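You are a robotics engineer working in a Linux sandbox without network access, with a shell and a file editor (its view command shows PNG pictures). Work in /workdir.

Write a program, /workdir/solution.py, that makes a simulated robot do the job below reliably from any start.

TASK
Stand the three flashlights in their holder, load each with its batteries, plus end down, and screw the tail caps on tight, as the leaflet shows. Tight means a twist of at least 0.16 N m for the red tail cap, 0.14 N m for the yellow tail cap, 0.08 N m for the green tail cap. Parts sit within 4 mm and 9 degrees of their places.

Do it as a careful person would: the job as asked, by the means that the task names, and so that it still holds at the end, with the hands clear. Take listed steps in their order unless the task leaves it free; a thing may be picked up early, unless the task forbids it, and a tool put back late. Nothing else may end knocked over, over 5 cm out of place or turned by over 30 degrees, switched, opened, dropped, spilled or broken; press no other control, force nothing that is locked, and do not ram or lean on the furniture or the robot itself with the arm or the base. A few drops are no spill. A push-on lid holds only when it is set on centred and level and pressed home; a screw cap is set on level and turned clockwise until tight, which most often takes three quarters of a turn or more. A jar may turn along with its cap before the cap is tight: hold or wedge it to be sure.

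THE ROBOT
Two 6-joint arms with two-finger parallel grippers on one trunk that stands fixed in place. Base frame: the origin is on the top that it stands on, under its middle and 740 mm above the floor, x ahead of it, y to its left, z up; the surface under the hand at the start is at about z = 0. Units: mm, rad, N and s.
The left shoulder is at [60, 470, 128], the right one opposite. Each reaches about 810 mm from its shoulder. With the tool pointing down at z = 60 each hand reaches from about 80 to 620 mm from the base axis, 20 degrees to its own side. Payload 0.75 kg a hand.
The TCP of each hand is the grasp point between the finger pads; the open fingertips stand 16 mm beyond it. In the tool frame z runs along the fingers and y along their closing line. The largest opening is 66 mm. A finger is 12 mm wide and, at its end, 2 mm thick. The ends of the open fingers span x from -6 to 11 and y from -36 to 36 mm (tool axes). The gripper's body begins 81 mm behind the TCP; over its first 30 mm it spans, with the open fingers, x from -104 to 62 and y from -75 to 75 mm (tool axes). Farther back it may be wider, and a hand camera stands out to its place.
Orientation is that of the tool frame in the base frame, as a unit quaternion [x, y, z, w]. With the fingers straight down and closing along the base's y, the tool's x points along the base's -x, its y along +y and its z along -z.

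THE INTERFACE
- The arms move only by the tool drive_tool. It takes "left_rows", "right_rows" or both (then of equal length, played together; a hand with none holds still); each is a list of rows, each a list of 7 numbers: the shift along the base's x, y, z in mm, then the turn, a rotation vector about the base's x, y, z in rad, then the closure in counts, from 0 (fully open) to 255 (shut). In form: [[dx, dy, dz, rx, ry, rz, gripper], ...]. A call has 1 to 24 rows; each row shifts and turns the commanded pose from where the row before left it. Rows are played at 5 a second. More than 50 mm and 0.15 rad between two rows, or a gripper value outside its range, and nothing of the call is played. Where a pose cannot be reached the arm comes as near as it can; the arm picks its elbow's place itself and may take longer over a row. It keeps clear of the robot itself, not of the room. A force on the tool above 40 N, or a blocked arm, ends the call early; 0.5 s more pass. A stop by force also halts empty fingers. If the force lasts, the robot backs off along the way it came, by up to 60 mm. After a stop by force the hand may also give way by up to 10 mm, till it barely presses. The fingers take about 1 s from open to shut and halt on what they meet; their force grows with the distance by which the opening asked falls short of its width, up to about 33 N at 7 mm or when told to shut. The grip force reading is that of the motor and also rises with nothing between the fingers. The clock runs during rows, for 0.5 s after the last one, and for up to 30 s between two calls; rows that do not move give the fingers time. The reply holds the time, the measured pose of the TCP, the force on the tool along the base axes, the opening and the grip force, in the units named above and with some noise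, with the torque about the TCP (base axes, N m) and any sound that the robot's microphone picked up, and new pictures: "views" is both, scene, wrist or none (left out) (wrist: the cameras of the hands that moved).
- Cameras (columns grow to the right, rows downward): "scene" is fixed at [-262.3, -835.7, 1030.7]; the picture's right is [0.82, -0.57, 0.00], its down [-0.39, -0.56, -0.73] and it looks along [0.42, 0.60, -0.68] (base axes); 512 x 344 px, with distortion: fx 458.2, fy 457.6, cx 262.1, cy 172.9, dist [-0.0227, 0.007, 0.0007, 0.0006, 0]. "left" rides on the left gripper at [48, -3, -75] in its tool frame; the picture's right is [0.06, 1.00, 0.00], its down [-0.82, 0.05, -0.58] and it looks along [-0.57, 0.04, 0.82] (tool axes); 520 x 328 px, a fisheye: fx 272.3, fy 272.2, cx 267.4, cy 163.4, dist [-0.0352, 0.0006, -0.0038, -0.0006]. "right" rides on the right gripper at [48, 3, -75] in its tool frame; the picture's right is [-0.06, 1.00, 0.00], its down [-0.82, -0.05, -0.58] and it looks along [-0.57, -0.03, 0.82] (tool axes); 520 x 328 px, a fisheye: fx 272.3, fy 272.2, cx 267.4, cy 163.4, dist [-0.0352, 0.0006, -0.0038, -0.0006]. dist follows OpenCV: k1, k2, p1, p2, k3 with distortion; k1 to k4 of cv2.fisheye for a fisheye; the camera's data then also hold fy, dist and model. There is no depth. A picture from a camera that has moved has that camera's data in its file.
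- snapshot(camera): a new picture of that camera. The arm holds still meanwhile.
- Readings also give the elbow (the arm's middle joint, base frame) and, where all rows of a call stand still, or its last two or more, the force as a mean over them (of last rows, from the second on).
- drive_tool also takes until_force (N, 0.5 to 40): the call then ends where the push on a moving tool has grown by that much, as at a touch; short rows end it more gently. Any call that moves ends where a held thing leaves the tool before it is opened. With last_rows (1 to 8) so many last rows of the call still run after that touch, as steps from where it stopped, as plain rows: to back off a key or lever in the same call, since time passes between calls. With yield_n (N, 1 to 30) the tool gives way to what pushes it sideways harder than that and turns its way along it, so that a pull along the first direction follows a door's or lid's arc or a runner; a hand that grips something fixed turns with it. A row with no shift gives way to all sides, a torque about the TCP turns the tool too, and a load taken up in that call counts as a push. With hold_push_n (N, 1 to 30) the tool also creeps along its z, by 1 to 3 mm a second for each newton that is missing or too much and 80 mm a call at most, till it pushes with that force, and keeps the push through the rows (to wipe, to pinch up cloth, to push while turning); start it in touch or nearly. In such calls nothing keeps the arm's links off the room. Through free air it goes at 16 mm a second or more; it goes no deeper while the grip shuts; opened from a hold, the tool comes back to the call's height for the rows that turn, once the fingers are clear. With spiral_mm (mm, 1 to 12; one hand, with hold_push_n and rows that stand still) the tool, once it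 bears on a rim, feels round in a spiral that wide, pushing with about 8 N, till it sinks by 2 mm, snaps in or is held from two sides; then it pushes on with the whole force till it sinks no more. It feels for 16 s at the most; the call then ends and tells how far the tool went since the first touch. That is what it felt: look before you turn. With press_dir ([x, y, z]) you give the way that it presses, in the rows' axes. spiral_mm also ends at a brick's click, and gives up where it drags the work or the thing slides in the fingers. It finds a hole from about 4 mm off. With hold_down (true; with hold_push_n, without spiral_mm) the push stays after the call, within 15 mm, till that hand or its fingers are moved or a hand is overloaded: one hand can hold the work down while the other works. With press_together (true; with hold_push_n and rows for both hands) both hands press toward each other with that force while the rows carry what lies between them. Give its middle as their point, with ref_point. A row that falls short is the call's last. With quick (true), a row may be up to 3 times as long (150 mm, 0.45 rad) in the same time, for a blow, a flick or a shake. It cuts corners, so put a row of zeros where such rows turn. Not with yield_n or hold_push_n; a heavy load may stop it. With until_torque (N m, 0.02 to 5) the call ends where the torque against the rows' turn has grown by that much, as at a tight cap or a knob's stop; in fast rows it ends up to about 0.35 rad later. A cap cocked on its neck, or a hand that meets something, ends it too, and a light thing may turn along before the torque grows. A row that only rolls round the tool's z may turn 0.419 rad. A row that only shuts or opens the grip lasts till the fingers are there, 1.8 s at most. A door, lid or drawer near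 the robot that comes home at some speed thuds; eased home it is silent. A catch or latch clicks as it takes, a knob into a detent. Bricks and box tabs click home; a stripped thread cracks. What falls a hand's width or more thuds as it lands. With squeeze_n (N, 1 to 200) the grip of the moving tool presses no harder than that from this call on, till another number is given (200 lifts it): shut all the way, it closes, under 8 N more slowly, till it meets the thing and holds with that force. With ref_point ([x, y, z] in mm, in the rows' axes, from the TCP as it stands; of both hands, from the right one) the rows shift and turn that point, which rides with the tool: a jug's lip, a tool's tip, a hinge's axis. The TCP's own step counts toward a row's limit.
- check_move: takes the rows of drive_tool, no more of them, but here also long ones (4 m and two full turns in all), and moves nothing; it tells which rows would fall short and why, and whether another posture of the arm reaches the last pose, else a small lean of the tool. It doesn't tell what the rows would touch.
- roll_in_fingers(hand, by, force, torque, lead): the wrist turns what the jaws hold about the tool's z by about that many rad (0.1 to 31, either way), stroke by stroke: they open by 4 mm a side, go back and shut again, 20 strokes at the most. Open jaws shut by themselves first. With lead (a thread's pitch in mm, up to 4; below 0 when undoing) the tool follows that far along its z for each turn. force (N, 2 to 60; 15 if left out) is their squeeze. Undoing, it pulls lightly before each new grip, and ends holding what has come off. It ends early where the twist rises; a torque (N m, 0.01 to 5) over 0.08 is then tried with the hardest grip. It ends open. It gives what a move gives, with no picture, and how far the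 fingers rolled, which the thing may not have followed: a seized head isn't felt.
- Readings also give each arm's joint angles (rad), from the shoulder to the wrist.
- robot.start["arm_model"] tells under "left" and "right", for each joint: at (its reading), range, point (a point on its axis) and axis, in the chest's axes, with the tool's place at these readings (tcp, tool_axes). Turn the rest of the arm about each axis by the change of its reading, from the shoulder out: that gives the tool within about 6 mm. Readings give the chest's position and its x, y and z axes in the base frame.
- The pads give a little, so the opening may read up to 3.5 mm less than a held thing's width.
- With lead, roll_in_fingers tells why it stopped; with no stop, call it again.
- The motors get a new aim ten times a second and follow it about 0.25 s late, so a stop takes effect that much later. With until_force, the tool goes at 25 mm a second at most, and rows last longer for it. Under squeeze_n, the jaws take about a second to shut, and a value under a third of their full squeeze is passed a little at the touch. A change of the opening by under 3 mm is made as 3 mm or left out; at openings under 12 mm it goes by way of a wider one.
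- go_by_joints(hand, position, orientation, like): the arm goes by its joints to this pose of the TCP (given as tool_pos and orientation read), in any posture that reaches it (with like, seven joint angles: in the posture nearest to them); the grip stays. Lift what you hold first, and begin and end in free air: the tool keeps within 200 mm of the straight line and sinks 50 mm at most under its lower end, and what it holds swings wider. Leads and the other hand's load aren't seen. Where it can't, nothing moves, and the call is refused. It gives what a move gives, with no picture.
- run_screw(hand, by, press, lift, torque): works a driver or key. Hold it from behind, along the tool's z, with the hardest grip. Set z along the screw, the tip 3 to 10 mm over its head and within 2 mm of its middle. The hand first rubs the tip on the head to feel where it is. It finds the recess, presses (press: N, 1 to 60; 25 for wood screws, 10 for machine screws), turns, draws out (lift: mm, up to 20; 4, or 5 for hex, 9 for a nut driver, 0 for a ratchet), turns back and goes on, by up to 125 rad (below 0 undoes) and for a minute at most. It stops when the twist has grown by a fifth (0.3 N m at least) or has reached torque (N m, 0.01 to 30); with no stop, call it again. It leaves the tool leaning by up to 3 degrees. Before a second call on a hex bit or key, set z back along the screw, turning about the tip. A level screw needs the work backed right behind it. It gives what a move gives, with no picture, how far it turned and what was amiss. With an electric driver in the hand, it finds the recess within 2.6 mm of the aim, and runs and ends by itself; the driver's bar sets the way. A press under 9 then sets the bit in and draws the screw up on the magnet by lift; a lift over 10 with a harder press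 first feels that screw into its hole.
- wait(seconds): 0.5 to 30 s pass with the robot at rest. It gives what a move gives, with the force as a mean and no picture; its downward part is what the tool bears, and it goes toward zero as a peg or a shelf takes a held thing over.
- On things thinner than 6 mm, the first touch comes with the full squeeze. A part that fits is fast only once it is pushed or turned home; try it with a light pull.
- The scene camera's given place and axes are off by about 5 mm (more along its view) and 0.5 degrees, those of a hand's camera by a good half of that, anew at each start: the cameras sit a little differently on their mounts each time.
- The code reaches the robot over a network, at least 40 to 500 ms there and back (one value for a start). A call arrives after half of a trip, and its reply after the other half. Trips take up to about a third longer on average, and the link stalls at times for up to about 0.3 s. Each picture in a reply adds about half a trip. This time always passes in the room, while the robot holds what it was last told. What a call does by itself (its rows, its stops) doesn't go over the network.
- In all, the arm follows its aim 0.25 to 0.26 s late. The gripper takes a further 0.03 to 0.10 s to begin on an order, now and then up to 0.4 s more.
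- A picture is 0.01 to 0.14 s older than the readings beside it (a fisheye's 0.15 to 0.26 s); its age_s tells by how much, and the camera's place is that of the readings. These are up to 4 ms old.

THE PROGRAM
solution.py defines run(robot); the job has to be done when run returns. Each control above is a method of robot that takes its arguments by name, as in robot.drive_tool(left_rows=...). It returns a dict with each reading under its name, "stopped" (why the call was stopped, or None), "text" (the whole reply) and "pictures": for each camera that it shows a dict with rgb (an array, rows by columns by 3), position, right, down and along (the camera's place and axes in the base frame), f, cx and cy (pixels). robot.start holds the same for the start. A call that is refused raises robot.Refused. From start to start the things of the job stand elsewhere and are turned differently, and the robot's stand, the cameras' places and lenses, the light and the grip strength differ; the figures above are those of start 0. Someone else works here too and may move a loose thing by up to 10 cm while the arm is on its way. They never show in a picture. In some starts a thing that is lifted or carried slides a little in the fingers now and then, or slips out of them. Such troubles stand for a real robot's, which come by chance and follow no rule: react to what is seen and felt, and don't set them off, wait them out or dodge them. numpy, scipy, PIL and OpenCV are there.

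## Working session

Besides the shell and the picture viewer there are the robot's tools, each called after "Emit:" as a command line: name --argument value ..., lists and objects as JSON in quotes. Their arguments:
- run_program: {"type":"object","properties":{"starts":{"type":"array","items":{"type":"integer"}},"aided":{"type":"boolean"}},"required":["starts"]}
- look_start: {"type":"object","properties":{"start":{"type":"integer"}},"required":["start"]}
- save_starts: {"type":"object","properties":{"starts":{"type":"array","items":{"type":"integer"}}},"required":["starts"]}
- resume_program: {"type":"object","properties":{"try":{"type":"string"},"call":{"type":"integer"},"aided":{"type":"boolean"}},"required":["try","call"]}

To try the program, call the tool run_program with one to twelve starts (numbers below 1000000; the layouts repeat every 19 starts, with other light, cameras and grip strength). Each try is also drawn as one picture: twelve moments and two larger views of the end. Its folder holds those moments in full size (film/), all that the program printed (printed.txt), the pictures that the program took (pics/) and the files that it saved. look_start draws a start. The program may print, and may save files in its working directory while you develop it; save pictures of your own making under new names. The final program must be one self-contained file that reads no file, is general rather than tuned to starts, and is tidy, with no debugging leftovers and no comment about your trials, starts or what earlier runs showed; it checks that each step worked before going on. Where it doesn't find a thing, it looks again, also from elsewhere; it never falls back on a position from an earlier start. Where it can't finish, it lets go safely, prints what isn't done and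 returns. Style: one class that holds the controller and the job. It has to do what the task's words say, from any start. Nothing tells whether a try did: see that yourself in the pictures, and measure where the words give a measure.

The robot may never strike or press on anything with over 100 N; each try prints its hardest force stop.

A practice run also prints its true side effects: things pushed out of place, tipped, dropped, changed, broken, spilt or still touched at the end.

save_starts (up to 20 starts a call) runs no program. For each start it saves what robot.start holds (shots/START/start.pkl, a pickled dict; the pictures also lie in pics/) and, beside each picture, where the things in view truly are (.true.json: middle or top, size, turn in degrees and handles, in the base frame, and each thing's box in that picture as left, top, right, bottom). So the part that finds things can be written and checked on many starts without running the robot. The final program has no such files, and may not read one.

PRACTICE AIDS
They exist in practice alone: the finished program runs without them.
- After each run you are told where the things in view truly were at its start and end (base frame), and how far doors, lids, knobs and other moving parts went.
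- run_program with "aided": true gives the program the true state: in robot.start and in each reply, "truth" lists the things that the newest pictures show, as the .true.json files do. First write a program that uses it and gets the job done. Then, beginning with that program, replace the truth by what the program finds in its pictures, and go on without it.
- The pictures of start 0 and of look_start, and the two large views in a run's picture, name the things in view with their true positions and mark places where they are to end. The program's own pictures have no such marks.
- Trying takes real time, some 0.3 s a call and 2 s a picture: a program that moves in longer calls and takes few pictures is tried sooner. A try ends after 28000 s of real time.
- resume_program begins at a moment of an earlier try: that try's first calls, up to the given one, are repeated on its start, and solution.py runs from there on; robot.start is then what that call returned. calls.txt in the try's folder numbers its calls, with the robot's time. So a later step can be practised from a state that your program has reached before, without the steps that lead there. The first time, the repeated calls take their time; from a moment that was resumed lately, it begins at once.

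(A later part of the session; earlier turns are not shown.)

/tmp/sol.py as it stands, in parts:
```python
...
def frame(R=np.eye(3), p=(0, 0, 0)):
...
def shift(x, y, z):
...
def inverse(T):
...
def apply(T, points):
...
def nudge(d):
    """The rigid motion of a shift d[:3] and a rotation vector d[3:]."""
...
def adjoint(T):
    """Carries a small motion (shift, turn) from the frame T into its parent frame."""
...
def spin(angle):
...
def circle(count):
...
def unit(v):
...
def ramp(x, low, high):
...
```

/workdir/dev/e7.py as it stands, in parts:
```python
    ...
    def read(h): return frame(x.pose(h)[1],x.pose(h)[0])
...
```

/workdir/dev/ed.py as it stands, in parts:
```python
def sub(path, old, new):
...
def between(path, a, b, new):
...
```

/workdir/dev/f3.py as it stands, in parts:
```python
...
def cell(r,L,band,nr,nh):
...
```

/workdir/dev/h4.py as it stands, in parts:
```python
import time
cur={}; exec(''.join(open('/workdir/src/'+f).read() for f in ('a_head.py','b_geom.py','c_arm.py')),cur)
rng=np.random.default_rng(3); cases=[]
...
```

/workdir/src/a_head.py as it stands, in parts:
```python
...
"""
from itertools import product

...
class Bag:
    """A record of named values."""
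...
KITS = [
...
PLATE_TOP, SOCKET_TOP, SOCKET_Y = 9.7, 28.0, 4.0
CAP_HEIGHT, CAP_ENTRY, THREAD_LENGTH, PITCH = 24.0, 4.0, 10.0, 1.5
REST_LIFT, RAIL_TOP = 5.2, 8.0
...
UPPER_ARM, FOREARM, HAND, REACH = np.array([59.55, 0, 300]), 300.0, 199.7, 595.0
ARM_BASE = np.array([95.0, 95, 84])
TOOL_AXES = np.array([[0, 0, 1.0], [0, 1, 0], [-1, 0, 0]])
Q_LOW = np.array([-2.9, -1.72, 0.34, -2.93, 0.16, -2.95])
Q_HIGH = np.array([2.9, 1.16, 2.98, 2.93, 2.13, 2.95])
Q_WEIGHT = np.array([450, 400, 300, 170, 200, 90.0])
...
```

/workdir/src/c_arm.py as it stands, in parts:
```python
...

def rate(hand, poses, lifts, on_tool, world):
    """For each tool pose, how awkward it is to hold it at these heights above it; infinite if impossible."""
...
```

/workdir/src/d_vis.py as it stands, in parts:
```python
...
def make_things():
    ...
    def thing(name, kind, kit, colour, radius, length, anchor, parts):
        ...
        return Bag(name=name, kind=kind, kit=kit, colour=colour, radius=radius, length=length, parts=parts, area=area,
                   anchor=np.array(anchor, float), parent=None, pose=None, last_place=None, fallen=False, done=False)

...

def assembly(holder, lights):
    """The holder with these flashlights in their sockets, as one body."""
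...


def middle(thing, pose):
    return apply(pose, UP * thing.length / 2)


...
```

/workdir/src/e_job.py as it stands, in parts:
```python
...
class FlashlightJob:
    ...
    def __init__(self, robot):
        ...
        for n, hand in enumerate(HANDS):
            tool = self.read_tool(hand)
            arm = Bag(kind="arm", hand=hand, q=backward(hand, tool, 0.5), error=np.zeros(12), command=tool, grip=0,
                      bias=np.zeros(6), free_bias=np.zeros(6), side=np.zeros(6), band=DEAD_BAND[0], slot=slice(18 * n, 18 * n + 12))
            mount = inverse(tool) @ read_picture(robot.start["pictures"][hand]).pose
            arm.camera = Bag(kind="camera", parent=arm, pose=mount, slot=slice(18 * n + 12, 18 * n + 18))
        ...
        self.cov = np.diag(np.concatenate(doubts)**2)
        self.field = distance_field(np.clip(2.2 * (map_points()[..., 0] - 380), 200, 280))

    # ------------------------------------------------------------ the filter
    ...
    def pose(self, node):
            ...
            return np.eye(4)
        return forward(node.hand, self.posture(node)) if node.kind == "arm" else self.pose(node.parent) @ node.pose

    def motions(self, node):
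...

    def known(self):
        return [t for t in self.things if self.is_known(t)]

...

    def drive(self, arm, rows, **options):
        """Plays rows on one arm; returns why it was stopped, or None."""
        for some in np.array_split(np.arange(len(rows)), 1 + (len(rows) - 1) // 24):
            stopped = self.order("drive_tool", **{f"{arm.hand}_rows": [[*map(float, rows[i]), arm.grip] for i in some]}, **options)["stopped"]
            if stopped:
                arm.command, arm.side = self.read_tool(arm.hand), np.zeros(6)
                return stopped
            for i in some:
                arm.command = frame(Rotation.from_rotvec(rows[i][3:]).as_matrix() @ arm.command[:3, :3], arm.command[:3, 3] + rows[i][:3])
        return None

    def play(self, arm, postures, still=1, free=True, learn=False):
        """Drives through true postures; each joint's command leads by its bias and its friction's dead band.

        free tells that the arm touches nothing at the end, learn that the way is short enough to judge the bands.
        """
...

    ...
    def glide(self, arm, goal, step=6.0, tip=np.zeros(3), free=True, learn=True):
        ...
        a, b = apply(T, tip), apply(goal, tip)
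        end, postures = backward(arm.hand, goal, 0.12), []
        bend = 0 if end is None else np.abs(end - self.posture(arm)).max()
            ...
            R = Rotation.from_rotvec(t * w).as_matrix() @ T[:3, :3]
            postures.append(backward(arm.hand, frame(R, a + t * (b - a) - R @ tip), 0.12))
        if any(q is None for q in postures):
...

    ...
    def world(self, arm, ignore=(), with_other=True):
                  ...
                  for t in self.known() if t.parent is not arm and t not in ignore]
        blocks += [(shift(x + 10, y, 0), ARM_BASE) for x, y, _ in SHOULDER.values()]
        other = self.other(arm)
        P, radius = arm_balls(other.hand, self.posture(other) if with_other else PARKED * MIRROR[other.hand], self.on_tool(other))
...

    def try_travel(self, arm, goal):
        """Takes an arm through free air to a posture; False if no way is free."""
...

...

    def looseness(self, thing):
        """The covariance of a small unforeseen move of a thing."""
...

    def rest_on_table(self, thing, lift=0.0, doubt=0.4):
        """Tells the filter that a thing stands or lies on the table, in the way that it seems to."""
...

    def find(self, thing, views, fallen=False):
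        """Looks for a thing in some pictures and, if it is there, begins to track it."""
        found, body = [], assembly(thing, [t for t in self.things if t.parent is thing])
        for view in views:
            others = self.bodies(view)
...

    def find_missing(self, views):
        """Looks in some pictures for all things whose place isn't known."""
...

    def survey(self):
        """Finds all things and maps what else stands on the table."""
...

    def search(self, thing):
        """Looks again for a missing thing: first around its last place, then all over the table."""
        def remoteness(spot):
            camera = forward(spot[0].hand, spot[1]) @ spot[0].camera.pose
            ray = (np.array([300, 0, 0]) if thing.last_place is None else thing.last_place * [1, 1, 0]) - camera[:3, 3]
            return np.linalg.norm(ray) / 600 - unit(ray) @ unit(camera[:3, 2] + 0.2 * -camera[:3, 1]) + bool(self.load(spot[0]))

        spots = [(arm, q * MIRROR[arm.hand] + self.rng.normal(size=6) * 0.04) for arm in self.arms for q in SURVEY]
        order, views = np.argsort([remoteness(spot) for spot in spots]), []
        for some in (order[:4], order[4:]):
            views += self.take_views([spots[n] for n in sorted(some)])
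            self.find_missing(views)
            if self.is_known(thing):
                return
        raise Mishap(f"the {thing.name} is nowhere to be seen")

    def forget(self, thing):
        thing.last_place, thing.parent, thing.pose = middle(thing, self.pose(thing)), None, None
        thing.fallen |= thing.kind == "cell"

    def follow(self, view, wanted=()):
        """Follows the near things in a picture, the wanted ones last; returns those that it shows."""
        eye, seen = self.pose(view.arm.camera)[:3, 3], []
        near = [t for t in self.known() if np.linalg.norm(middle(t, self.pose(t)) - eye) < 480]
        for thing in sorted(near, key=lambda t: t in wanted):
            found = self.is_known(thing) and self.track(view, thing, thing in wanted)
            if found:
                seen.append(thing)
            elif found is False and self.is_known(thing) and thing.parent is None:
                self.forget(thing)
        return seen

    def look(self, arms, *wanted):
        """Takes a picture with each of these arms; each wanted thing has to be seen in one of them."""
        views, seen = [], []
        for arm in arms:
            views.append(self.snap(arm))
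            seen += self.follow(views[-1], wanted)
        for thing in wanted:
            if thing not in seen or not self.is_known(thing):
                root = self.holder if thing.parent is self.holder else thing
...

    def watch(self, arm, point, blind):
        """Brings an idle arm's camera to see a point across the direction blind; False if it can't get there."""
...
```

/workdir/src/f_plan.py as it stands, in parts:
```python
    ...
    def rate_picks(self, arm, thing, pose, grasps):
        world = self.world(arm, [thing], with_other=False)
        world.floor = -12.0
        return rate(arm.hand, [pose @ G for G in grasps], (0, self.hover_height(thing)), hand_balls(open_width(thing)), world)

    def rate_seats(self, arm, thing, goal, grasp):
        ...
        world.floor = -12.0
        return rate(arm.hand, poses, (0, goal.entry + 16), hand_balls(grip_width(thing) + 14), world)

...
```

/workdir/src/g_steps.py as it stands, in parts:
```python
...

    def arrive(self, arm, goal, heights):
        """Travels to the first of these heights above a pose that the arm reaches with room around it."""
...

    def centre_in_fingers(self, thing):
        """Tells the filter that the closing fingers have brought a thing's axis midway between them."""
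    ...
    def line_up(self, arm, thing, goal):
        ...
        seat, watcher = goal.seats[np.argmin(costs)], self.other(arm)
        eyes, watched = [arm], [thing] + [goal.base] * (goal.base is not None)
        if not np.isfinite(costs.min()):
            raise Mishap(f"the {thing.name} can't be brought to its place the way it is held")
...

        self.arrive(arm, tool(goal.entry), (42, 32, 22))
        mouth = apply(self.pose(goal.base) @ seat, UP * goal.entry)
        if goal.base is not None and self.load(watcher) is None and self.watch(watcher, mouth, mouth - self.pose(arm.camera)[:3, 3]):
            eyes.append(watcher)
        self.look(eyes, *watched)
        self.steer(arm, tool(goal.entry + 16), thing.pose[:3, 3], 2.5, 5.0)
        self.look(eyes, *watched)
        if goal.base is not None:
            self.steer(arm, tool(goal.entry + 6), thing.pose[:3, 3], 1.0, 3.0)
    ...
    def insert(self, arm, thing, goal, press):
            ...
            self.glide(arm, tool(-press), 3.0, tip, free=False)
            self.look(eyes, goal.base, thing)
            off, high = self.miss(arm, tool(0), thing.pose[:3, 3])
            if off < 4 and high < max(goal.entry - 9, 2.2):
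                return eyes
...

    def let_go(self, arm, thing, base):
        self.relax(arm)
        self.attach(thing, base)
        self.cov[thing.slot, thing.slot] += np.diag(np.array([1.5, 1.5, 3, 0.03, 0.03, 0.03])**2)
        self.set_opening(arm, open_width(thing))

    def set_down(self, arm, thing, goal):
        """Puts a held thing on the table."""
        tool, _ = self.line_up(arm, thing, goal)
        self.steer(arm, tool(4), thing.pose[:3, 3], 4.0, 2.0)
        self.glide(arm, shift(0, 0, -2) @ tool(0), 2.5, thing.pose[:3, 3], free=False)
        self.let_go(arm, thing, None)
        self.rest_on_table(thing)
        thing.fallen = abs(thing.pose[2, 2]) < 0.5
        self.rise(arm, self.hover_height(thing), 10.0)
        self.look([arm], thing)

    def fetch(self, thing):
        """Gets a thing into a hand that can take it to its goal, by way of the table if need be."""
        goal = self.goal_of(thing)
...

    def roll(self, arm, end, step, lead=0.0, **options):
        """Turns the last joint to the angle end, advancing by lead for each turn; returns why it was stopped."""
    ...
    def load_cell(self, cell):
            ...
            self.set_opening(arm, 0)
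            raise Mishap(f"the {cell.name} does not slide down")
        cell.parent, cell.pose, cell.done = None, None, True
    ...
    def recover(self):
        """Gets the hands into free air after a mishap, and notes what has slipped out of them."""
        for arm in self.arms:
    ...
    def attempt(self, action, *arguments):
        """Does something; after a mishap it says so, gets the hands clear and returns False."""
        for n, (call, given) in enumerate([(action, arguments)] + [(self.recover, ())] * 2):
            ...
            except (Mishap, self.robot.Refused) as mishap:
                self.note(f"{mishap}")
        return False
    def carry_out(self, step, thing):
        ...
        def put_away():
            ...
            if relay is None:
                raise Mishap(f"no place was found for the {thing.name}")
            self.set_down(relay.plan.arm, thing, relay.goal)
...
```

View /workdir/v/a.png

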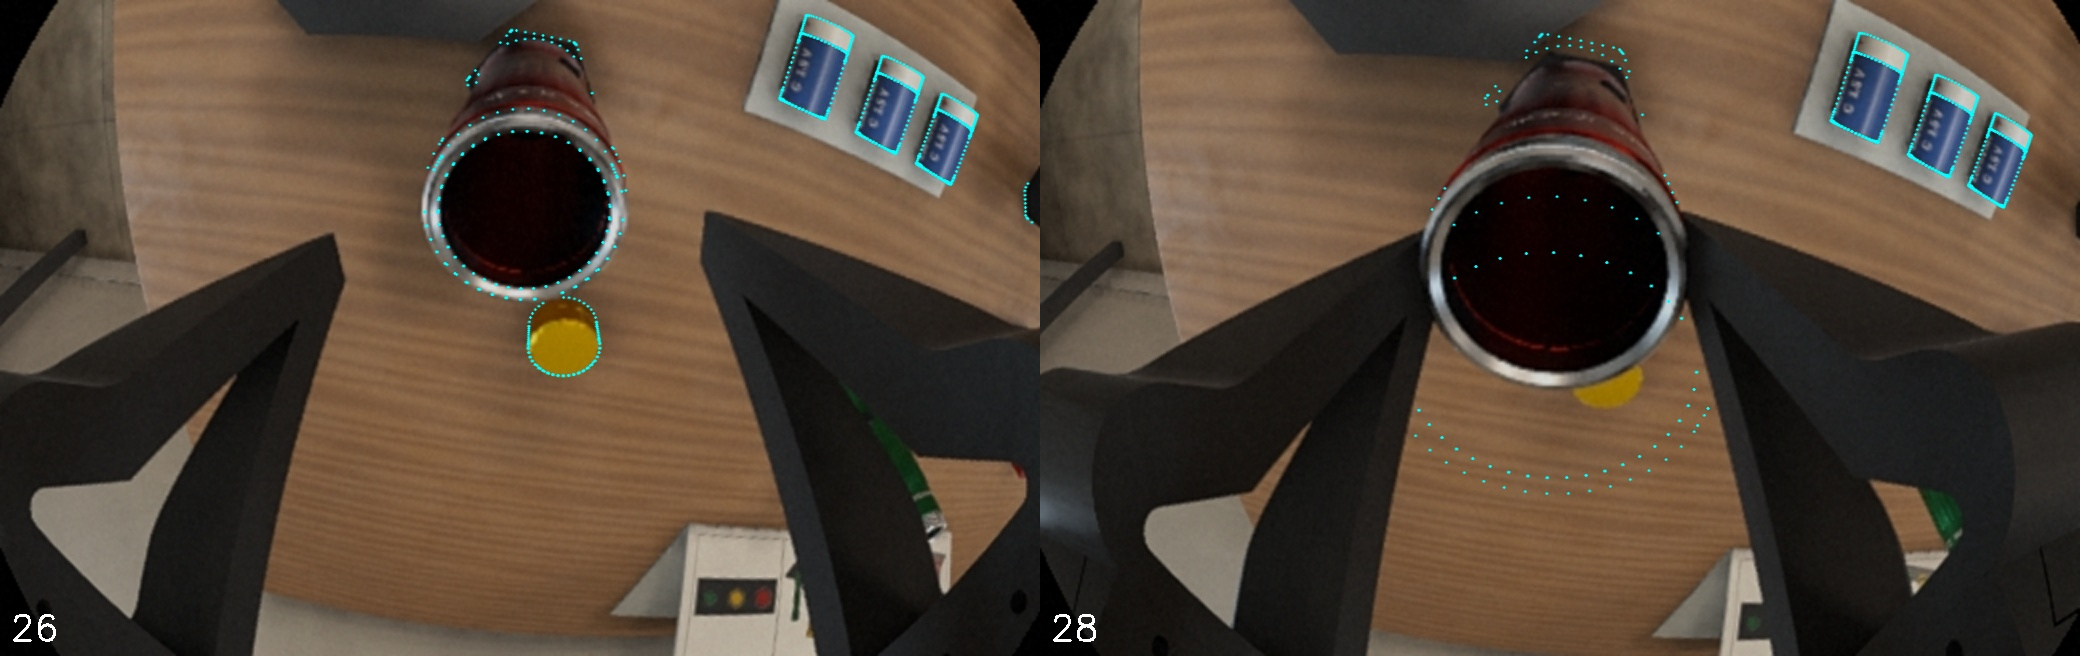

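```bash
cd /workdir && cp -r src /tmp/src_ctx6 && cd dev && python - <<'E'
from ed import *
# ---- constants
sub('a_head.py','''Q_LOW = np.array([-2.9, -1.72, 0.34, -2.93, 0.16, -2.95])
Q_HIGH = np.array([2.9, 1.16, 2.98, 2.93, 2.13, 2.95])''','''Q_LOW = np.array([-2.9, -1.72, 0.46, -2.93, 0.16, -2.95])
Q_HIGH = np.array([2.9, 1.16, 2.98, 2.93, 2.08, 2.95])
Q_SLACK, SAG = 0.09, np.array([0, -0.014, -0.008, 0, 0, 0])''')
sub('a_head.py','CAP_HEIGHT, CAP_ENTRY, THREAD_LENGTH, PITCH = 24.0, 4.0, 10.0, 1.5','CAP_HEIGHT, CAP_ENTRY, THREAD_LENGTH, PITCH, CAP_TURNS = 24.0, 4.0, 10.0, 1.5, 3.0')
sub('a_head.py','ARM_BASE = np.array([95.0, 95, 84])','ARM_BASE, BASE_OVERHANG = np.array([95.0, 95, 84]), 145.0')
# ---- arms
between('c_arm.py','def rate(hand',None,'''def backed_off(thing, T, distance):
    """The tool's pose at a distance from its grasp T: back along the fingers from a flashlight, else straight above."""
    return T @ shift(0, 0, -distance) if thing.kind == "light" else shift(0, 0, distance) @ T


def rate(hand, ways, on_tool, world):
    """For each way (a few tool poses), how awkward it is for the arm; infinite if impossible."""
    costs = np.full(len(ways), np.inf)
    postures = [[backward(hand, T) for T in way] for way in ways]
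    reached = [n for n, some in enumerate(postures) if all(q is not None for q in some)]
    if reached:
        q = np.array([postures[n] for n in reached])
        gap = clearance(hand, q.reshape(-1, 6), on_tool, world).reshape(len(q), -1)
        crowded = np.sort(ramp(gap, 35, 0)**3, axis=1)[:, -6:].sum(1)
        limits = (ramp(np.minimum(q - Q_LOW, Q_HIGH - q) / [0.3, 0.2, 0.25, 0.5, 0.5, 0.5], 1, 0)**2).sum(2).max(1)
        twisted = np.ptp(q, axis=1).max(1)**2 + 0.05 * q[:, 0, 5]**2 + 0.1 * q[:, 0, 3]**2
        costs[reached] = np.where(gap.min(1) > 2.5, crowded + 2 * limits + twisted, np.inf)
    return costs
''')
sub('f_plan.py','''        world.floor = -12.0
        return rate(arm.hand, [pose @ G for G in grasps], (0, self.hover_height(thing)), hand_balls(open_width(thing)), world)''',
'''        world.floor, hover = -12.0, self.hover_height(thing)
        ways = [(T, shift(0, 0, hover) @ T, backed_off(thing, T, hover)) for T in pose @ np.array(grasps)]
        return rate(arm.hand, ways, hand_balls(open_width(thing)), world)''')
sub('f_plan.py','''        return rate(arm.hand, poses, (0, goal.entry + 16), hand_balls(grip_width(thing) + 14), world)''',
'''        return rate(arm.hand, [(T, shift(0, 0, goal.entry + 16) @ T) for T in poses], hand_balls(grip_width(thing) + 14), world)''')
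# ---- models
sub('d_vis.py','''anchor=np.array(anchor, float), parent=None, pose=None, last_place=None, fallen=False, done=False)''',
'''anchor=np.array(anchor, float), parent=None, pose=None, last_pose=None, ghost=None, sought=0,
                   fallen=False, turned=0.0, done=False)''')
between('d_vis.py','def assembly(','def middle(','''def assembly(holder, contents, kit):
    """The holder with these flashlights and caps in their places, as one body that is known by a kit's colour."""
    whole = Bag(**{**vars(holder), "colour": kit.colour, "anchor": np.array([kit.socket, SOCKET_Y, 22]), "area": 41 * kit.flat})
    for thing in contents:
        at = np.array([thing.kit.socket, SOCKET_Y, thing.pose[2, 3]])
        whole.parts = whole.parts + [solid(*p.given[:2], p.z[0] + at[2], p.z[1] + at[2], *p.size, at[:2], *p.given[2:]) for p in thing.parts]
        whole.length = max(whole.length, at[2] + thing.length)
        if thing.kit is kit and thing.kind == "light":
            whole.anchor, whole.area = at + UP * thing.length / 2, thing.area
    return whole


''')
# ---- controller
sub('e_job.py','''            tool = self.read_tool(hand)
            arm = Bag(kind="arm", hand=hand, q=backward(hand, tool, 0.5), error=np.zeros(12), command=tool, grip=0,
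                      bias=np.zeros(6), free_bias=np.zeros(6), side=np.zeros(6), band=DEAD_BAND[0], slot=slice(18 * n, 18 * n + 12))''',
'''            tool = self.read_tool(hand)
            q = backward(hand, tool, 0.5)
            arm = Bag(kind="arm", hand=hand, q=q, error=np.zeros(12), command=forward(hand, q + SAG), grip=0, drag=[0.05],
                      bias=SAG, free_bias=SAG, side=np.zeros(6), band=DEAD_BAND[0], slot=slice(18 * n, 18 * n + 12))''')
sub('e_job.py','''        self.field = distance_field(np.clip(2.2 * (map_points()[..., 0] - 380), 200, 280))''',
'''        self.field = distance_field(np.clip(2.2 * (map_points()[..., 0] - 380), 200, 280))
        self.bare = np.zeros(MAP_SHAPE[:2], bool)''')
sub('e_job.py','''        return forward(node.hand, self.posture(node)) if node.kind == "arm" else self.pose(node.parent) @ node.pose
''','''        if node.kind == "arm":
            return forward(node.hand, self.posture(node))
        if node.pose is None:
            raise Mishap(f"the {node.name} has been lost from sight")
        return self.pose(node.parent) @ node.pose
''')
between('e_job.py','    def drive(self','    def play(self','''    def drive(self, arm, rows, **options):
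        """Plays rows on one arm; returns why it was stopped, or None."""
        for some in np.array_split(np.array(rows), 1 + (len(rows) - 1) // 24):
            reading = self.order("drive_tool", **{f"{arm.hand}_rows": [[*map(float, row), arm.grip] for row in some]}, **options)
            if reading["stopped"]:
                arm.command, arm.side = self.read_tool(arm.hand), np.zeros(6)
                return reading["stopped"]
            if f"{arm.hand} hand out of reach" in reading["text"]:
                arm.command, arm.bias, arm.side = forward(arm.hand, arm.q + arm.free_bias), arm.free_bias, np.zeros(6)
                return "stopped at the end of its reach" if np.abs(rows).max() > 0.01 else None
            for row in some:
                arm.command = frame(Rotation.from_rotvec(row[3:]).as_matrix() @ arm.command[:3, :3], arm.command[:3, 3] + row[:3])
        return None

''')
sub('e_job.py','backward(arm.hand, goal, 0.12), []','backward(arm.hand, goal, Q_SLACK), []')
sub('e_job.py','R @ tip), 0.12))','R @ tip), Q_SLACK))')
sub('e_job.py','''        blocks += [(shift(x + 10, y, 0), ARM_BASE) for x, y, _ in SHOULDER.values()]
''','''        blocks += [t.ghost for t in self.things if t.ghost is not None]
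        blocks += [(shift(x + 10, y, 0), ARM_BASE) for x, y, _ in SHOULDER.values()]
''')
sub('e_job.py','''    def known(self):
''','''    def loosen(self, thing, *doubts):
        """Tells the filter that a thing may have moved by about this much along and about its own axes."""
        self.cov[thing.slot, thing.slot] += np.diag(np.array(doubts, float)**2)

    def known(self):
''')
between('e_job.py','    def looseness(self','    def rest_on_table(','''    def play_of(self, thing):
        """How a held or seated thing may move unforeseen: a pivot in its own frame, and the covariance there."""
        if thing.parent is self.holder:
            return shift(0, 0, PLATE_TOP - thing.pose[2, 3]), np.diag(np.array([0.6, 0.6, 2, 0.03, 0.03, 0.05])**2)
        axis = np.kron(np.eye(2), thing.pose[:3, 2])
        spread = np.diag(np.array([2.5, 0.2, 2.5, 0.01, 0.12, 0.01])**2) + axis.T @ np.diag([5.0**2, 0.05**2]) @ axis
        return inverse(thing.pose) @ shift(*PADS), spread

    def looseness(self, thing):
        """The covariance of a small unforeseen move of a thing."""
        if thing.parent is None:
            return spread_on_table(thing, thing.pose, 8, 0.15)
        pivot, spread = self.play_of(thing)
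        return adjoint(pivot) @ spread @ adjoint(pivot).T

    def refit(self, view, thing):
        """Seeks a held or seated thing that has moved a good deal, from poses scattered around the expected one."""
        pose, extra, (pivot, spread), tries = thing.pose, self.looseness(thing), self.play_of(thing), []
        for step in self.rng.multivariate_normal(np.zeros(6), 7 * spread, 30):
            thing.pose = pose @ pivot @ nudge(step) @ inverse(pivot)
            result = self.measure(view, thing, extra)
            if result and result.support > 0.62 and result.surprise < 16:
                tries.append((thing.pose, result))
        thing.pose, result = max(tries, key=lambda t: t[1].support * len(t[1].edge.uv)**0.3, default=(pose, None))
        if result:
            self.cov[thing.slot, thing.slot] += extra
            self.correct(result.H, result.info, result.pull)
        return bool(result)

''')
sub('e_job.py','''    def find(self, thing, views, fallen=False):
        """Looks for a thing in some pictures and, if it is there, begins to track it."""
        found, body = [], assembly(thing, [t for t in self.things if t.parent is thing])
''','''    def find(self, thing, body, views, fallen=False):
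        """Looks in some pictures for a thing with this body and, if it is there, begins to track it."""
        found = []
''')
between('e_job.py','    def find_missing(self','    def survey(self','''    def find_holder(self, views):
        """Looks for the holder where it was last, and then by each of its colours."""
        holder = self.holder
        if holder.last_pose is not None:
            self.assume(holder, None, holder.last_pose, spread_on_table(holder, holder.last_pose, 5, 0.03))
            if sum(bool(self.track(view, holder, False)) for view in views) > 0:
                return
            holder.pose = None
        contents = [t for t in self.things if t.parent is holder]
        for kit in (KITS[1], KITS[0], KITS[2]):
            if self.find(holder, assembly(holder, contents, kit), views):
                return

    def find_missing(self, views):
        """Looks in some pictures for all things whose place isn't known."""
        now = [arm.q for arm in self.arms]
        if self.holder.pose is None:
            self.find_holder(views)
        for thing in sorted(self.things[1:], key=lambda t: ("light", "cap", "cell").index(t.kind)):
            if thing.pose is None and not thing.done:
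                if not self.find(thing, thing, views, thing.fallen) and (thing.last_pose is not None or thing.sought) and not thing.fallen:
                    thing.fallen = self.find(thing, thing, views, True)
        for thing in self.known():
            thing.ghost, thing.sought = None, 0
        for arm, q in zip(self.arms, now):
            self.set_joints(arm, q)

''')
between('e_job.py','    def search(self','    def watch(self','''    def search(self, thing):
        """Looks again for a missing thing: first around its last place, then all over the table."""
        def remoteness(spot):
            camera = forward(spot[0].hand, spot[1]) @ spot[0].camera.pose
            ray = (np.array([300, 0, 0]) if thing.last_pose is None else thing.last_pose[:3, 3] * [1, 1, 0]) - camera[:3, 3]
            return np.linalg.norm(ray) / 600 - unit(ray) @ unit(camera[:3, 2] + 0.2 * -camera[:3, 1]) + bool(self.load(spot[0]))

        for arm in self.arms:
            if self.room(arm) < 15:
                self.rise(arm, 290 - self.pose(arm)[2, 3])
        scatter = 0.04 + 0.05 * thing.sought
        spots = [(arm, np.clip(q * MIRROR[arm.hand] + self.rng.normal(size=6) * scatter, Q_LOW, Q_HIGH)) for arm in self.arms for q in SURVEY]
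        order, views = np.argsort([remoteness(spot) for spot in spots]), []
        for some in (order[:4], order[4:]):
            views += self.take_views([spots[n] for n in sorted(some)])
            self.find_missing(views)
            if self.is_known(thing):
                return
        thing.ghost, thing.sought = None, thing.sought + 1
        raise Mishap(f"the {thing.name} is nowhere to be seen")

    def forget(self, thing):
        """Gives up a thing's pose; until it has been looked for, the arms keep clear of wherever it may be."""
        top = max([thing.length] + [t.pose[2, 3] + t.length for t in self.things if t.parent is thing])
        thing.last_pose, thing.parent, thing.pose = self.pose(thing), None, None
        thing.fallen |= thing.kind == "cell"
        if top > 100:
            thing.ghost = shift(*thing.last_pose[:2, 3], top / 2), np.array([thing.radius + 100, top / 2])

    def follow(self, view, wanted=()):
        """Follows the near things in a picture, the wanted ones last; returns those that it shows."""
        eye = self.pose(view.arm.camera)[:3, 3]
        near = [t for t in self.known() if np.linalg.norm(middle(t, self.pose(t)) - eye) < 480]
        verdicts = [(t, self.track(view, t, t in wanted)) for t in sorted(near, key=lambda t: t in wanted)]
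        seen = [t for t, found in verdicts if found]
        for thing, found in verdicts:
            if found is False and thing.parent is None and not any(t.parent is thing for t in seen):
                self.forget(thing)
        return seen

    def look(self, arms, *wanted, spare=()):
        """Takes a picture with each of these arms; each wanted thing but the spare ones has to be seen in one of them."""
        views, seen = [], []
        for arm in arms:
            views.append(self.snap(arm))
            seen += self.follow(views[-1], wanted)
        for thing in wanted:
            if self.is_known(thing) and (thing in seen or thing.parent is not None and any(self.refit(v, thing) for v in views)):
                continue
            if thing not in spare:
                root = self.holder if thing.parent is self.holder else thing
                if root.parent is None and root.pose is not None and not any(root in (t, t.parent) for t in seen):
                    self.forget(root)
                raise Mishap(f"the {thing.name} is not seen where it was expected")
        return views

''')
sub('e_job.py','''    def try_travel(self, arm, goal):''','''    def room(self, arm):
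        """The least gap between an arm and what stands around it."""
        return clearance(arm.hand, self.posture(arm), self.on_tool(arm), self.world(arm, with_other=False)).min()

    def try_travel(self, arm, goal):''')
# ---- handling
between('g_steps.py','    def arrive(self','    def centre_in_fingers(','''    def arrive(self, arm, poses):
        """Travels to the first of these poses that the arm reaches with room around it."""
        world, on_tool = self.world(arm, with_other=False), self.on_tool(arm)
        postures = [q for q in (backward(arm.hand, T) for T in poses) if q is not None]
        if not postures:
            raise Mishap(f"the {arm.hand} arm can't reach that far")
        self.travel(arm, next((q for q in postures if clearance(arm.hand, q, on_tool, world).min() > 20), postures[-1]))

    def take_hold(self, arm, thing, grasp):
        """Brings the open hand to a thing, under the eye of its camera, and grips it."""
        def goal(distance):
            return backed_off(thing, self.pose(thing) @ grasp, distance)

        hover = self.hover_height(thing)
        self.set_opening(arm, open_width(thing))
        self.arrive(arm, [goal(hover + more) for more in (70, 45, 20, 0)])
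        self.look([arm], thing)
        self.steer(arm, goal(hover), PADS, 2.5, 5.0, 10.0)
        view, = self.look([arm], thing)
        if thing.kind == "cell" and plus_sign(view, thing, self.relative(thing, arm.camera)[0], self.pose(thing)[2, :3]) < 0:
            self.forget(thing)
            raise Mishap(f"the {thing.name} has its plus end the other way")
        self.steer(arm, goal(9), PADS, 2.0, 4.0)
        self.look([arm], thing)
        for distance in (0.0, 2.0, 3.5):
            self.steer(arm, goal(distance), PADS, 1.2, 1.2, 4.0)
            self.set_opening(arm, 0)
            excess = self.opening(arm) - grip_width(thing)
            if -5 < excess < 1.5:
                return
            self.set_opening(arm, open_width(thing))
            if excess < 0:
                break
        raise Mishap(f"the fingers did not close on the {thing.name}")

    def pick(self, arm, thing, grasp):
        """Takes a thing and lifts it; a flashlight is first drawn out from under the rim of an arm's base."""
        self.take_hold(arm, thing, grasp)
        self.attach(thing, arm)
        self.centre_in_fingers(thing)
        for shoulder in SHOULDER.values():
            outward = (self.pose(thing)[:3, 3] - shoulder) * [1, 1, 0]
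            missing = BASE_OVERHANG + thing.radius - np.linalg.norm(outward)
            if thing.kind == "light" and missing > 0:
                self.glide(arm, shift(0, 0, 8) @ self.pose(arm), 4.0, learn=False)
                self.glide(arm, shift(*(unit(outward) * missing)) @ self.pose(arm), 4.0, learn=False)
        self.rise(arm, 45, 8.0)
        self.look([arm], thing)

''')
sub('g_steps.py','''        self.arrive(arm, tool(goal.entry), (42, 32, 22))
''','''        self.arrive(arm, [tool(goal.entry + more) for more in (42, 32, 22)])
''')
sub('g_steps.py','''        eyes, watched = [arm], [thing] + [goal.base] * (goal.base is not None)
''','''        eyes, watched, spare = [arm], [thing] + [goal.base] * (goal.base is not None), [thing] * (goal.base is None)
''')
sub('g_steps.py','''        self.look(eyes, *watched)
        self.steer(arm, tool(goal.entry + 16), thing.pose[:3, 3], 2.5, 5.0)
        self.look(eyes, *watched)
''','''        self.look(eyes, *watched, spare=spare)
        self.steer(arm, tool(goal.entry + 16), thing.pose[:3, 3], 2.5, 5.0)
        self.look(eyes, *watched, spare=spare)
''')
sub('g_steps.py','''            self.look(eyes, goal.base, thing)
            off, high = self.miss(arm, tool(0), thing.pose[:3, 3])
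            if off < 4 and high < max(goal.entry - 9, 2.2):''','''            self.look(eyes, goal.base, thing, spare=[thing] * (thing.kind == "cell"))
            off, high = self.miss(arm, tool(0), thing.pose[:3, 3])
            if off < 4 and high < max(goal.entry - 9, 1.6):''')
between('g_steps.py','    def let_go(self','    def fetch(self','''    def let_go(self, arm, thing, base):
        self.relax(arm)
        self.attach(thing, base)
        self.loosen(thing, 1.5, 1.5, 3, 0.03, 0.03, 0.03)
        self.set_opening(arm, open_width(thing))

    def set_down(self, arm, thing, goal):
        """Puts a held thing on the table; if the table holds it up early, it is let go there."""
        tool, _ = self.line_up(arm, thing, goal)
        with suppress(Mishap):
            self.steer(arm, tool(4), thing.pose[:3, 3], 4.0, 2.0)
            self.glide(arm, shift(0, 0, -2) @ tool(0), 2.5, thing.pose[:3, 3], free=False)
        self.let_go(arm, thing, None)
        self.rest_on_table(thing)
        thing.fallen = abs(thing.pose[2, 2]) < 0.5
        self.rise(arm, self.hover_height(thing), 10.0)
        self.look([arm], thing, spare=[thing])

''')
sub('a_head.py','from itertools import product','from contextlib import suppress\nfrom itertools import product')
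between('g_steps.py','    def roll(self',None,'')
open('/workdir/src/g_steps.py','a').close()
s=open('/workdir/src/g_steps.py').read().rstrip('\n')+'\n'; open('/workdir/src/g_steps.py','w').write(s)
E
cat > /workdir/src/h_caps.py <<'E'

    # ------------------------------------------------------------ screwing

    def headroom(self, arm, cap):
        """How far above a cap's middle an arm can hold its tool point with the hand upright."""
        d = middle(cap, self.pose(cap)) - SHOULDER[arm.hand]
        return np.sqrt(max(REACH**2 - d[0]**2 - d[1]**2, 0)) - HAND - d[2]

    def roll(self, arm, end, step, lead=0.0, **options):
        """Turns the last joint to the angle end, advancing by lead for each turn; returns why it was stopped."""
        angle, axis = end - arm.q[5], arm.command[:3, 2]
        count = 1 + int(abs(angle) / step)
        stopped = self.drive(arm, [np.concatenate([axis * lead / 2 / np.pi, axis]) * angle / count] * count, **options)
        if stopped and "torque" not in stopped:
            raise Mishap(f"the {arm.hand} arm was {stopped}")
        return stopped

    def roll_range(self, arm, cap):
        """The angles between which the last joint can turn from where it is, the hand around a cap touching nothing."""
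        def gaps_at_angles(with_other):
            world = self.world(arm, [cap, self.light_of(cap.kit)], with_other)
            return clearance(arm.hand, q, hand_balls(grip_width(cap) + 16), world).min(1)

        angles = np.linspace(Q_LOW[5], Q_HIGH[5], 41) * 0.95
        q = np.column_stack([np.tile(self.posture(arm)[:5], (len(angles), 1)), angles])
        if (gaps_at_angles(True) < np.minimum(gaps_at_angles(False), 25) - 1).any():
            self.park(self.other(arm))
        gap, now = gaps_at_angles(True), np.argmin(np.abs(angles - arm.q[5]))
        runs = ndimage.label(gap >= min(4, gap[now]))[0]
        return angles[runs == runs[now]][[0, -1]]

    def twist(self, arm):
        """The clockwise torque that an arm's last joint exerts at rest."""
        self.drive(arm, np.zeros((3, 6)))
        return -self.read_tool(arm.hand)[:3, 2] @ self.reading[f"{arm.hand}_moment"]

    def is_aligned(self, arm, cap):
        held = self.relative(arm, cap)[0]
        return held[2, 2] < -0.996 and np.hypot(*apply(held, PADS * UP)[:2]) < 3

    def align(self, arm, cap):
        """Centres the open hand on a cap's axis, the cap as deep between the fingers as the arm's reach demands."""
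        for _ in range(3):
            self.look([arm], cap)
            held, deeper = self.relative(arm, cap)[0], np.clip(10 - self.headroom(arm, cap), 0, 22)
            goal = self.pose(cap) @ spin(np.arctan2(-held[1, 0], -held[0, 0])) @ grasp_pose(cap, 0) @ shift(0, 0, deeper)
            off, high = self.miss(arm, goal, PADS)
            if off < 1.8 and abs(high) < 3 and held[2, 2] < -0.9985:
                break
            self.steer(arm, goal, PADS, 1.2, 2.0, 4.0)

    def bear_on(self, arm, cap):
        """Brings a gripped cap upright over its socket and presses it down lightly."""
        seat = self.seat_of(cap)
        held = self.relative(arm, cap)[0]
        self.glide(arm, self.pose(self.holder) @ shift(0, 0, -5) @ seat @ held, 3.0, PADS, free=False)
        self.assume(cap, self.holder, seat, np.diag(np.array([2, 2, 1, 0.02, 0.02, 0.01])**2))

    def regrip(self, arm, cap, way):
        """Lets go of a cap, turns the wrist against this way as far as it goes and grips the cap again."""
        self.relax(arm)
        self.set_opening(arm, grip_width(cap) + 16)
        self.settle(cap)
        if not self.is_aligned(arm, cap):
            self.align(arm, cap)
        self.roll(arm, self.roll_range(arm, cap)[int(way < 0)], 0.14)
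        self.align(arm, cap)
        self.set_opening(arm, 0)
        if abs(self.opening(arm) - grip_width(cap) + 1.5) > 3:
            raise Mishap(f"the fingers did not close on the {cap.name}")
        self.bear_on(arm, cap)

    def stroke_left(self, arm, cap, way):
        """How far the wrist can turn a cap this way, after a new grip if that would be too little."""
        if way * (self.roll_range(arm, cap)[int(way > 0)] - arm.q[5]) < 0.8 or self.pose(arm)[2, 2] > -0.996:
            self.regrip(arm, cap, way)
        return way * (self.roll_range(arm, cap)[int(way > 0)] - arm.q[5])

    def wind(self, arm, cap, end):
        """Turns a gripped cap stroke by stroke until it has been turned to the angle end; True if it binds before."""
        way = np.sign(end - cap.turned)
        for _ in range(40):
            if way * (end - cap.turned) < 0.3:
                break
            angle, start = min(self.stroke_left(arm, cap, way), abs(end - cap.turned)), arm.q[5]
            bound = self.roll(arm, start + way * angle, 0.1, PITCH, until_torque=cap.kit.twist * (1 if way > 0 else 4))
            cap.turned += arm.q[5] - start
            if bound:
                return True
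            if way > 0:
                arm.drag.append(self.twist(arm))
        return False

    def tighten(self, arm, cap):
        """Turns a cap on in small steps until it bears its twist with a margin; False if it goes on turning."""
        self.stroke_left(arm, cap, 1)
        start, wanted = arm.q[5], np.median(arm.drag) + 1.3 * cap.kit.twist + 0.02
        for step in 0.02 * np.arange(1, 30):
            self.drive(arm, [np.concatenate([np.zeros(3), 0.02 * arm.command[:3, 2]])])
            if self.twist(arm) > wanted and self.twist(arm) > wanted - 0.01:
                break
        cap.turned += arm.q[5] - start
        return self.twist(arm) > wanted - 0.03

    def release_cap(self, arm, cap):
        self.let_go(arm, cap, self.holder)
        self.settle(cap)
        self.settle(self.light_of(cap.kit))
        self.rise(arm, 50, 10.0)
E
cat > /workdir/src/i_job.py <<'E'

    # ------------------------------------------------------------ the job

    def seat_of(self, thing):
        """The pose in the holder of a flashlight that stands upright in its socket, or of the cap on it."""
        if thing.kind == "light":
            return max(self.goal_of(thing).seats, key=lambda T: T[:3, 0] @ thing.pose[:3, 0])
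        depth = CAP_ENTRY + PITCH * np.clip(thing.turned / 2 / np.pi, 0, CAP_TURNS)
        return shift(thing.kit.socket, SOCKET_Y, PLATE_TOP + thing.kit.height - depth) @ spin(np.arctan2(*thing.pose[1::-1, 0]))

    def settle(self, thing):
        """Tells the filter that a flashlight or its cap, left to itself, stands upright over its socket."""
        self.loosen(thing, 1, 1, 2, 0.03, 0.03, 0.03)
        doubts = [0.6, 0.6, 0.2, 0.002, 0.002, 0.03] if thing.kind == "light" else [1.2, 1.2, 0.6, 0.01, 0.01, 0.03]
        self.constrain(thing, self.holder, self.seat_of(thing), np.diag(np.array(doubts)**2))

    def check_seated(self, thing):
        """Makes sure that the top of a flashlight or cap that has just been seen is where it belongs."""
        top = UP * thing.length
        if np.linalg.norm(apply(thing.pose, top) - apply(self.seat_of(thing), top)) > 5.5:
            raise Mishap(f"the {thing.name} does not stand upright")

    def stand_light(self, light):
        arm, goal = self.fetch(light)
        eyes = self.insert(arm, light, goal, 1.0)
        self.let_go(arm, light, self.holder)
        self.settle(light)
        self.rise(arm, self.hover_height(light), 10.0)
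        self.look(eyes, light)
        self.check_seated(light)
        light.done = True

    def count_in(self, cell):
        """Notes that a cell is in its flashlight; the last one shows in the mouth."""
        light = self.light_of(cell.kit)
        cell.parent, cell.pose, cell.done = None, None, True
        if all(t.done for t in self.things if t.kind == "cell" and t.kit is cell.kit):
            light.parts[-1].material = PALE

    def load_cell(self, cell):
        arm, goal = self.fetch(cell)
        eyes = self.insert(arm, cell, goal, 0.0)
        self.set_opening(arm, open_width(cell))
        if (self.share(self.snap(arm), cell) or 0) > 0.3:
            self.set_opening(arm, 0)
            raise Mishap(f"the {cell.name} does not slide down")
        self.count_in(cell)
        self.settle(goal.base)
        self.rise(arm, 40, 10.0)
        self.look(eyes[-1:])

    def grip_seated_cap(self, cap):
        """Sets a cap on its flashlight if it isn't there yet, and grips it with an arm that can turn it; returns that arm."""
        if cap.parent is not self.holder:
            arm, goal = self.fetch(cap)
            self.insert(arm, cap, goal, 3.0)
            self.attach(cap, self.holder)
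            cap.turned = 0.0
            if self.headroom(arm, cap) >= min(5, self.headroom(self.other(arm), cap)):
                return arm
            self.release_cap(arm, cap)
        grasps = [spin(a) @ grasp_pose(cap, tilt) for tilt in (0, 0.3) for a in circle(24)]
        arm = max(self.arms, key=lambda arm: (self.load(arm) is None, self.headroom(arm, cap)))
        costs = self.rate_picks(arm, cap, self.pose(cap), grasps) + np.repeat([0, 1.5], 24)
        self.take_hold(arm, cap, grasps[np.argmin(costs)])
        self.bear_on(arm, cap)
        return arm

    def screw_cap(self, cap):
        arm = self.grip_seated_cap(cap)
        end = cap.turned + 4 * np.pi * CAP_TURNS
        while not (self.wind(arm, cap, end) and self.tighten(arm, cap)):
            if end - cap.turned < 1:
                raise Mishap(f"the {cap.name} does not take the thread")
        if cap.turned < 0.8 * np.pi * CAP_TURNS:
            self.wind(arm, cap, -2.0)
            cap.turned = 0.0
            raise Mishap(f"the {cap.name} was cocked on the thread and has been undone")
        self.release_cap(arm, cap)
        self.look([arm], cap)
        self.check_seated(cap)
        cap.done = True

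    def recover(self):
        """Gets the hands into free air after a mishap, and notes what has slipped out of them."""
        for arm in self.arms:
            thing = self.load(arm)
            if thing is not None and self.opening(arm) < grip_width(thing) - 8:
                self.note_slip(thing)
            self.relax(arm)
            if self.load(arm) is None and arm.grip == 255 and self.opening(arm) > 5:
                self.set_opening(arm, self.opening(arm) + 16)
            if self.room(arm) < 20:
                self.rise(arm, 45, 8.0)
        for thing in self.known():
            if thing.parent is self.holder and thing.done:
                self.settle(thing)

    def note_slip(self, thing):
        """A thing has left the fingers: a cell whose end was in its tube has gone down it, all else is to be found again."""
        light = self.light_of(thing.kit)
        if thing.kind == "cell" and self.is_known(light):
            end = self.relative(thing, light)[0][:3, 3]
            if np.hypot(end[0], end[1]) < 2.5 and end[2] < light.length - 3:
                return self.count_in(thing)
        thing.fallen = True
        return self.forget(thing)

    def attempt(self, action, *arguments):
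        """Does something; after a mishap it says so, gets the hands clear and returns False."""
        for n, (call, given) in enumerate([(action, arguments)] + [(self.recover, ())] * 2):
            try:
                call(*given)
                return n == 0
            except (Mishap, self.robot.Refused, np.linalg.LinAlgError) as mishap:
                self.note(f"{mishap}")
        return False

    def put_away(self, thing):
        """Puts a held thing down on a free spot of the table."""
        relay = self.plan_relay(thing, None)
        if relay is None:
            raise Mishap(f"no place was found for the {thing.name}")
        self.set_down(relay.plan.arm, thing, relay.goal)

    def carry_out(self, step, thing):
        """Does one step of the job, trying again after a mishap; the hands end empty."""
        def begin():
            for needed in [t for t in self.things if t.ghost is not None] + [self.holder, thing]:
                if not self.is_known(needed):
                    self.search(needed)
            step(thing)

        for self.setbacks in range(5):
            if not thing.done and max(thing.sought, self.holder.sought) < 3:
                self.attempt(begin)
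        for self.setbacks in range(4):
            if thing.parent in self.arms:
                self.attempt(self.put_away, thing)

    def work(self):
        """The whole job, stage by stage in the leaflet's order; the short flashlights come first in each."""
        any(self.attempt(self.survey) for _ in range(3))
        before = []
        for kind, step in (("light", self.stand_light), ("cell", self.load_cell), ("cap", self.screw_cap)):
            stage = sorted((t for t in self.things if t.kind == kind), key=lambda t: t.kit.height)
            for thing in stage * 2:
                if all(t.done for t in before if t.kit is thing.kit):
                    self.carry_out(step, thing)
            before += stage
        for arm in self.arms * 2:
            self.attempt(self.park, arm)
        undone = [t.name for t in before if not t.done]
        print("Not done: " + ", ".join(undone) if undone else "All three flashlights are loaded and their caps are tight.")

    def note(self, text):
        print(text)
E
cat > /workdir/src/j_run.py <<'E'


def run(robot):
    FlashlightJob(robot).work()
E
cd /workdir && python dev/build.py && python -c "import solution" && (python dev/t7.py 0 1 2 3 4 5 6 7 8 9 > /tmp/t7a.txt 2>&1 & python dev/t7.py 10 11 12 13 14 15 16 17 18 > /tmp/t7b.txt 2>&1; wait; cat /tmp/t7a.txt /tmp/t7b.txt)
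```

```text
0 gl:[l 0.6]r0.0 rl:r2.1 yl:r0.3 D:l2.4 D:l2.6 C:r2.5 C:r3.2 C:r1.4 AA:l3.1 AA:l1.8 gc:r2.5 rc:l2.0 yc:r1.2 3
1 gl:[r 0.6]r0.0 rl:[r 0.5]l0.0 yl:l0.6 D:l2.5 D:l2.7 C:r2.4 C:r3.2 C:r1.5 AA:l2.0 AA:l1.0 gc:r1.6 rc:l1.4 yc:r1.6 5
2 gl:[l 0.5]r0.0 rl:[r 0.5]l0.1 yl:[l 0.6]r0.6 D:l2.5 D:l4.9 C:r2.5 C:r3.3 C:r5.2 AA:l2.0 AA:l0.9 gc:r0.9 rc:l1.6 yc:r1.5 7
3 gl:l1.7 rl:r0.2 yl:[l 0.6]r0.2 D:l2.4 D:l2.5 C:r2.2 C:r3.5 C:r1.4 AA:l2.1 AA:l1.0 gc:l1.5 rc:r2.2 yc:r1.3 3
4 gl:[l 0.5]r0.0 rl:[r 0.6]l0.0 yl:l0.5 D:l2.5 D:l2.7 C:r2.2 C:r3.4 C:r1.4 AA:l2.0 AA:l1.1 gc:r1.0 rc:l1.4 yc:r1.6 5
5 gl:[l 0.5]r0.0 rl:[r 0.6]l0.1 yl:r3.1 D:l2.6 D:l3.5 C:r2.3 C:r3.3 C:r1.4 AA:l1.8 AA:l0.9 gc:r1.0 rc:r5.0 yc:r1.5 5
6 gl:[l 1.1]r0.0 rl:r0.1 yl:r0.3 D:l2.5 D:l2.9 C:r3.4 C:r3.4 C:r1.4 AA:l3.2 AA:l2.0 gc:r2.4 rc:l2.0 yc:r1.0 2
7 gl:l0.1 rl:r0.4 yl:l0.6 D:l2.5 D:l2.8 C:r2.6 C:r3.3 C:r1.4 AA:l1.8 AA:l1.0 gc:r1.6 rc:r2.0 yc:l1.5 1
8 gl:[l 0.5]r0.0 rl:r0.1 yl:[l 0.6]r0.0 D:l2.4 D:l2.6 C:r2.3 C:r3.4 C:r1.4 AA:l1.7 AA:l0.9 gc:r0.9 rc:[l 0.9]r1.5 yc:r4.0 11
9 gl:l0.1 rl:[l 0.6]r0.1 yl:l0.6 D:l2.4 D:l2.7 C:r2.3 C:r3.3 C:r1.4 AA:l1.9 AA:l1.0 gc:r1.0 rc:l2.0 yc:r2.8 3
10 gl:[l 0.6]r0.1 rl:r0.0 yl:[r 0.6]r0.1 D:l2.7 D:l3.0 C:r2.3 C:r3.5 C:r1.4 AA:l1.8 AA:l1.1 gc:r0.9 rc:l2.0 yc:r1.5 4
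11 gl:[l 0.1]r0.1 rl:[r 0.5]l0.0 yl:l1.2 D:l2.5 D:l2.6 C:r2.4 C:r3.3 C:r1.4 AA:l1.7 AA:l0.9 gc:r2.6 rc:l1.5 yc:l1.5 7
12 gl:[l 0.1]r0.1 rl:[r 0.1]l0.1 yl:[l 0.6]r0.8 D:l2.5 D:l2.7 C:r2.6 C:r1.6 AA:l1.8 AA:l0.9 gc:r1.6 rc:l1.5 yc:r1.5 10
13 gl:[l 0.1]r0.2 rl:r0.1 yl:r0.4 D:l2.5 D:l2.6 C:r2.3 C:r3.3 C:r1.6 AA:l2.6 AA:l1.6 gc:r1.2 rc:r2.0 yc:r1.6 3
14 gl:[l 0.1]r0.1 rl:[r 0.2]l0.2 yl:r1.0 D:l2.4 D:l2.8 C:r2.3 C:r3.5 C:r1.9 AA:l1.8 AA:l0.9 gc:r0.9 rc:[r 2.2]l1.8 yc:r1.6 12
15 gl:[l 0.1]r0.0 rl:r0.1 yl:[l 0.6]r0.1 D:l2.4 D:l2.7 C:r2.2 C:r3.4 C:r1.2 AA:l4.6 AA:l3.4 gc:r1.2 rc:r2.0 yc:r0.9 5
16 gl:[l 0.5]r0.0 rl:r1.5 yl:l1.4 D:l2.5 D:l2.6 C:r2.4 C:r3.3 C:r1.4 AA:l1.9 AA:l1.0 gc:r0.9 rc:r2.0 yc:r1.5 3
17 gl:l0.1 rl:[r 0.8]l0.0 yl:l0.3 D:l2.5 D:l2.6 C:r2.2 C:r3.4 C:r1.6 AA:l1.8 AA:l1.0 gc:r2.6 rc:r1.8 yc:r3.0 4
18 gl:[l 0.6]r0.0 rl:l0.1 yl:l0.8 D:l2.5 D:l2.9 C:r2.1 C:r3.4 C:r1.4 AA:l1.8 AA:l1.4 gc:r0.9 rc:l1.7 yc:r2.8 3
```

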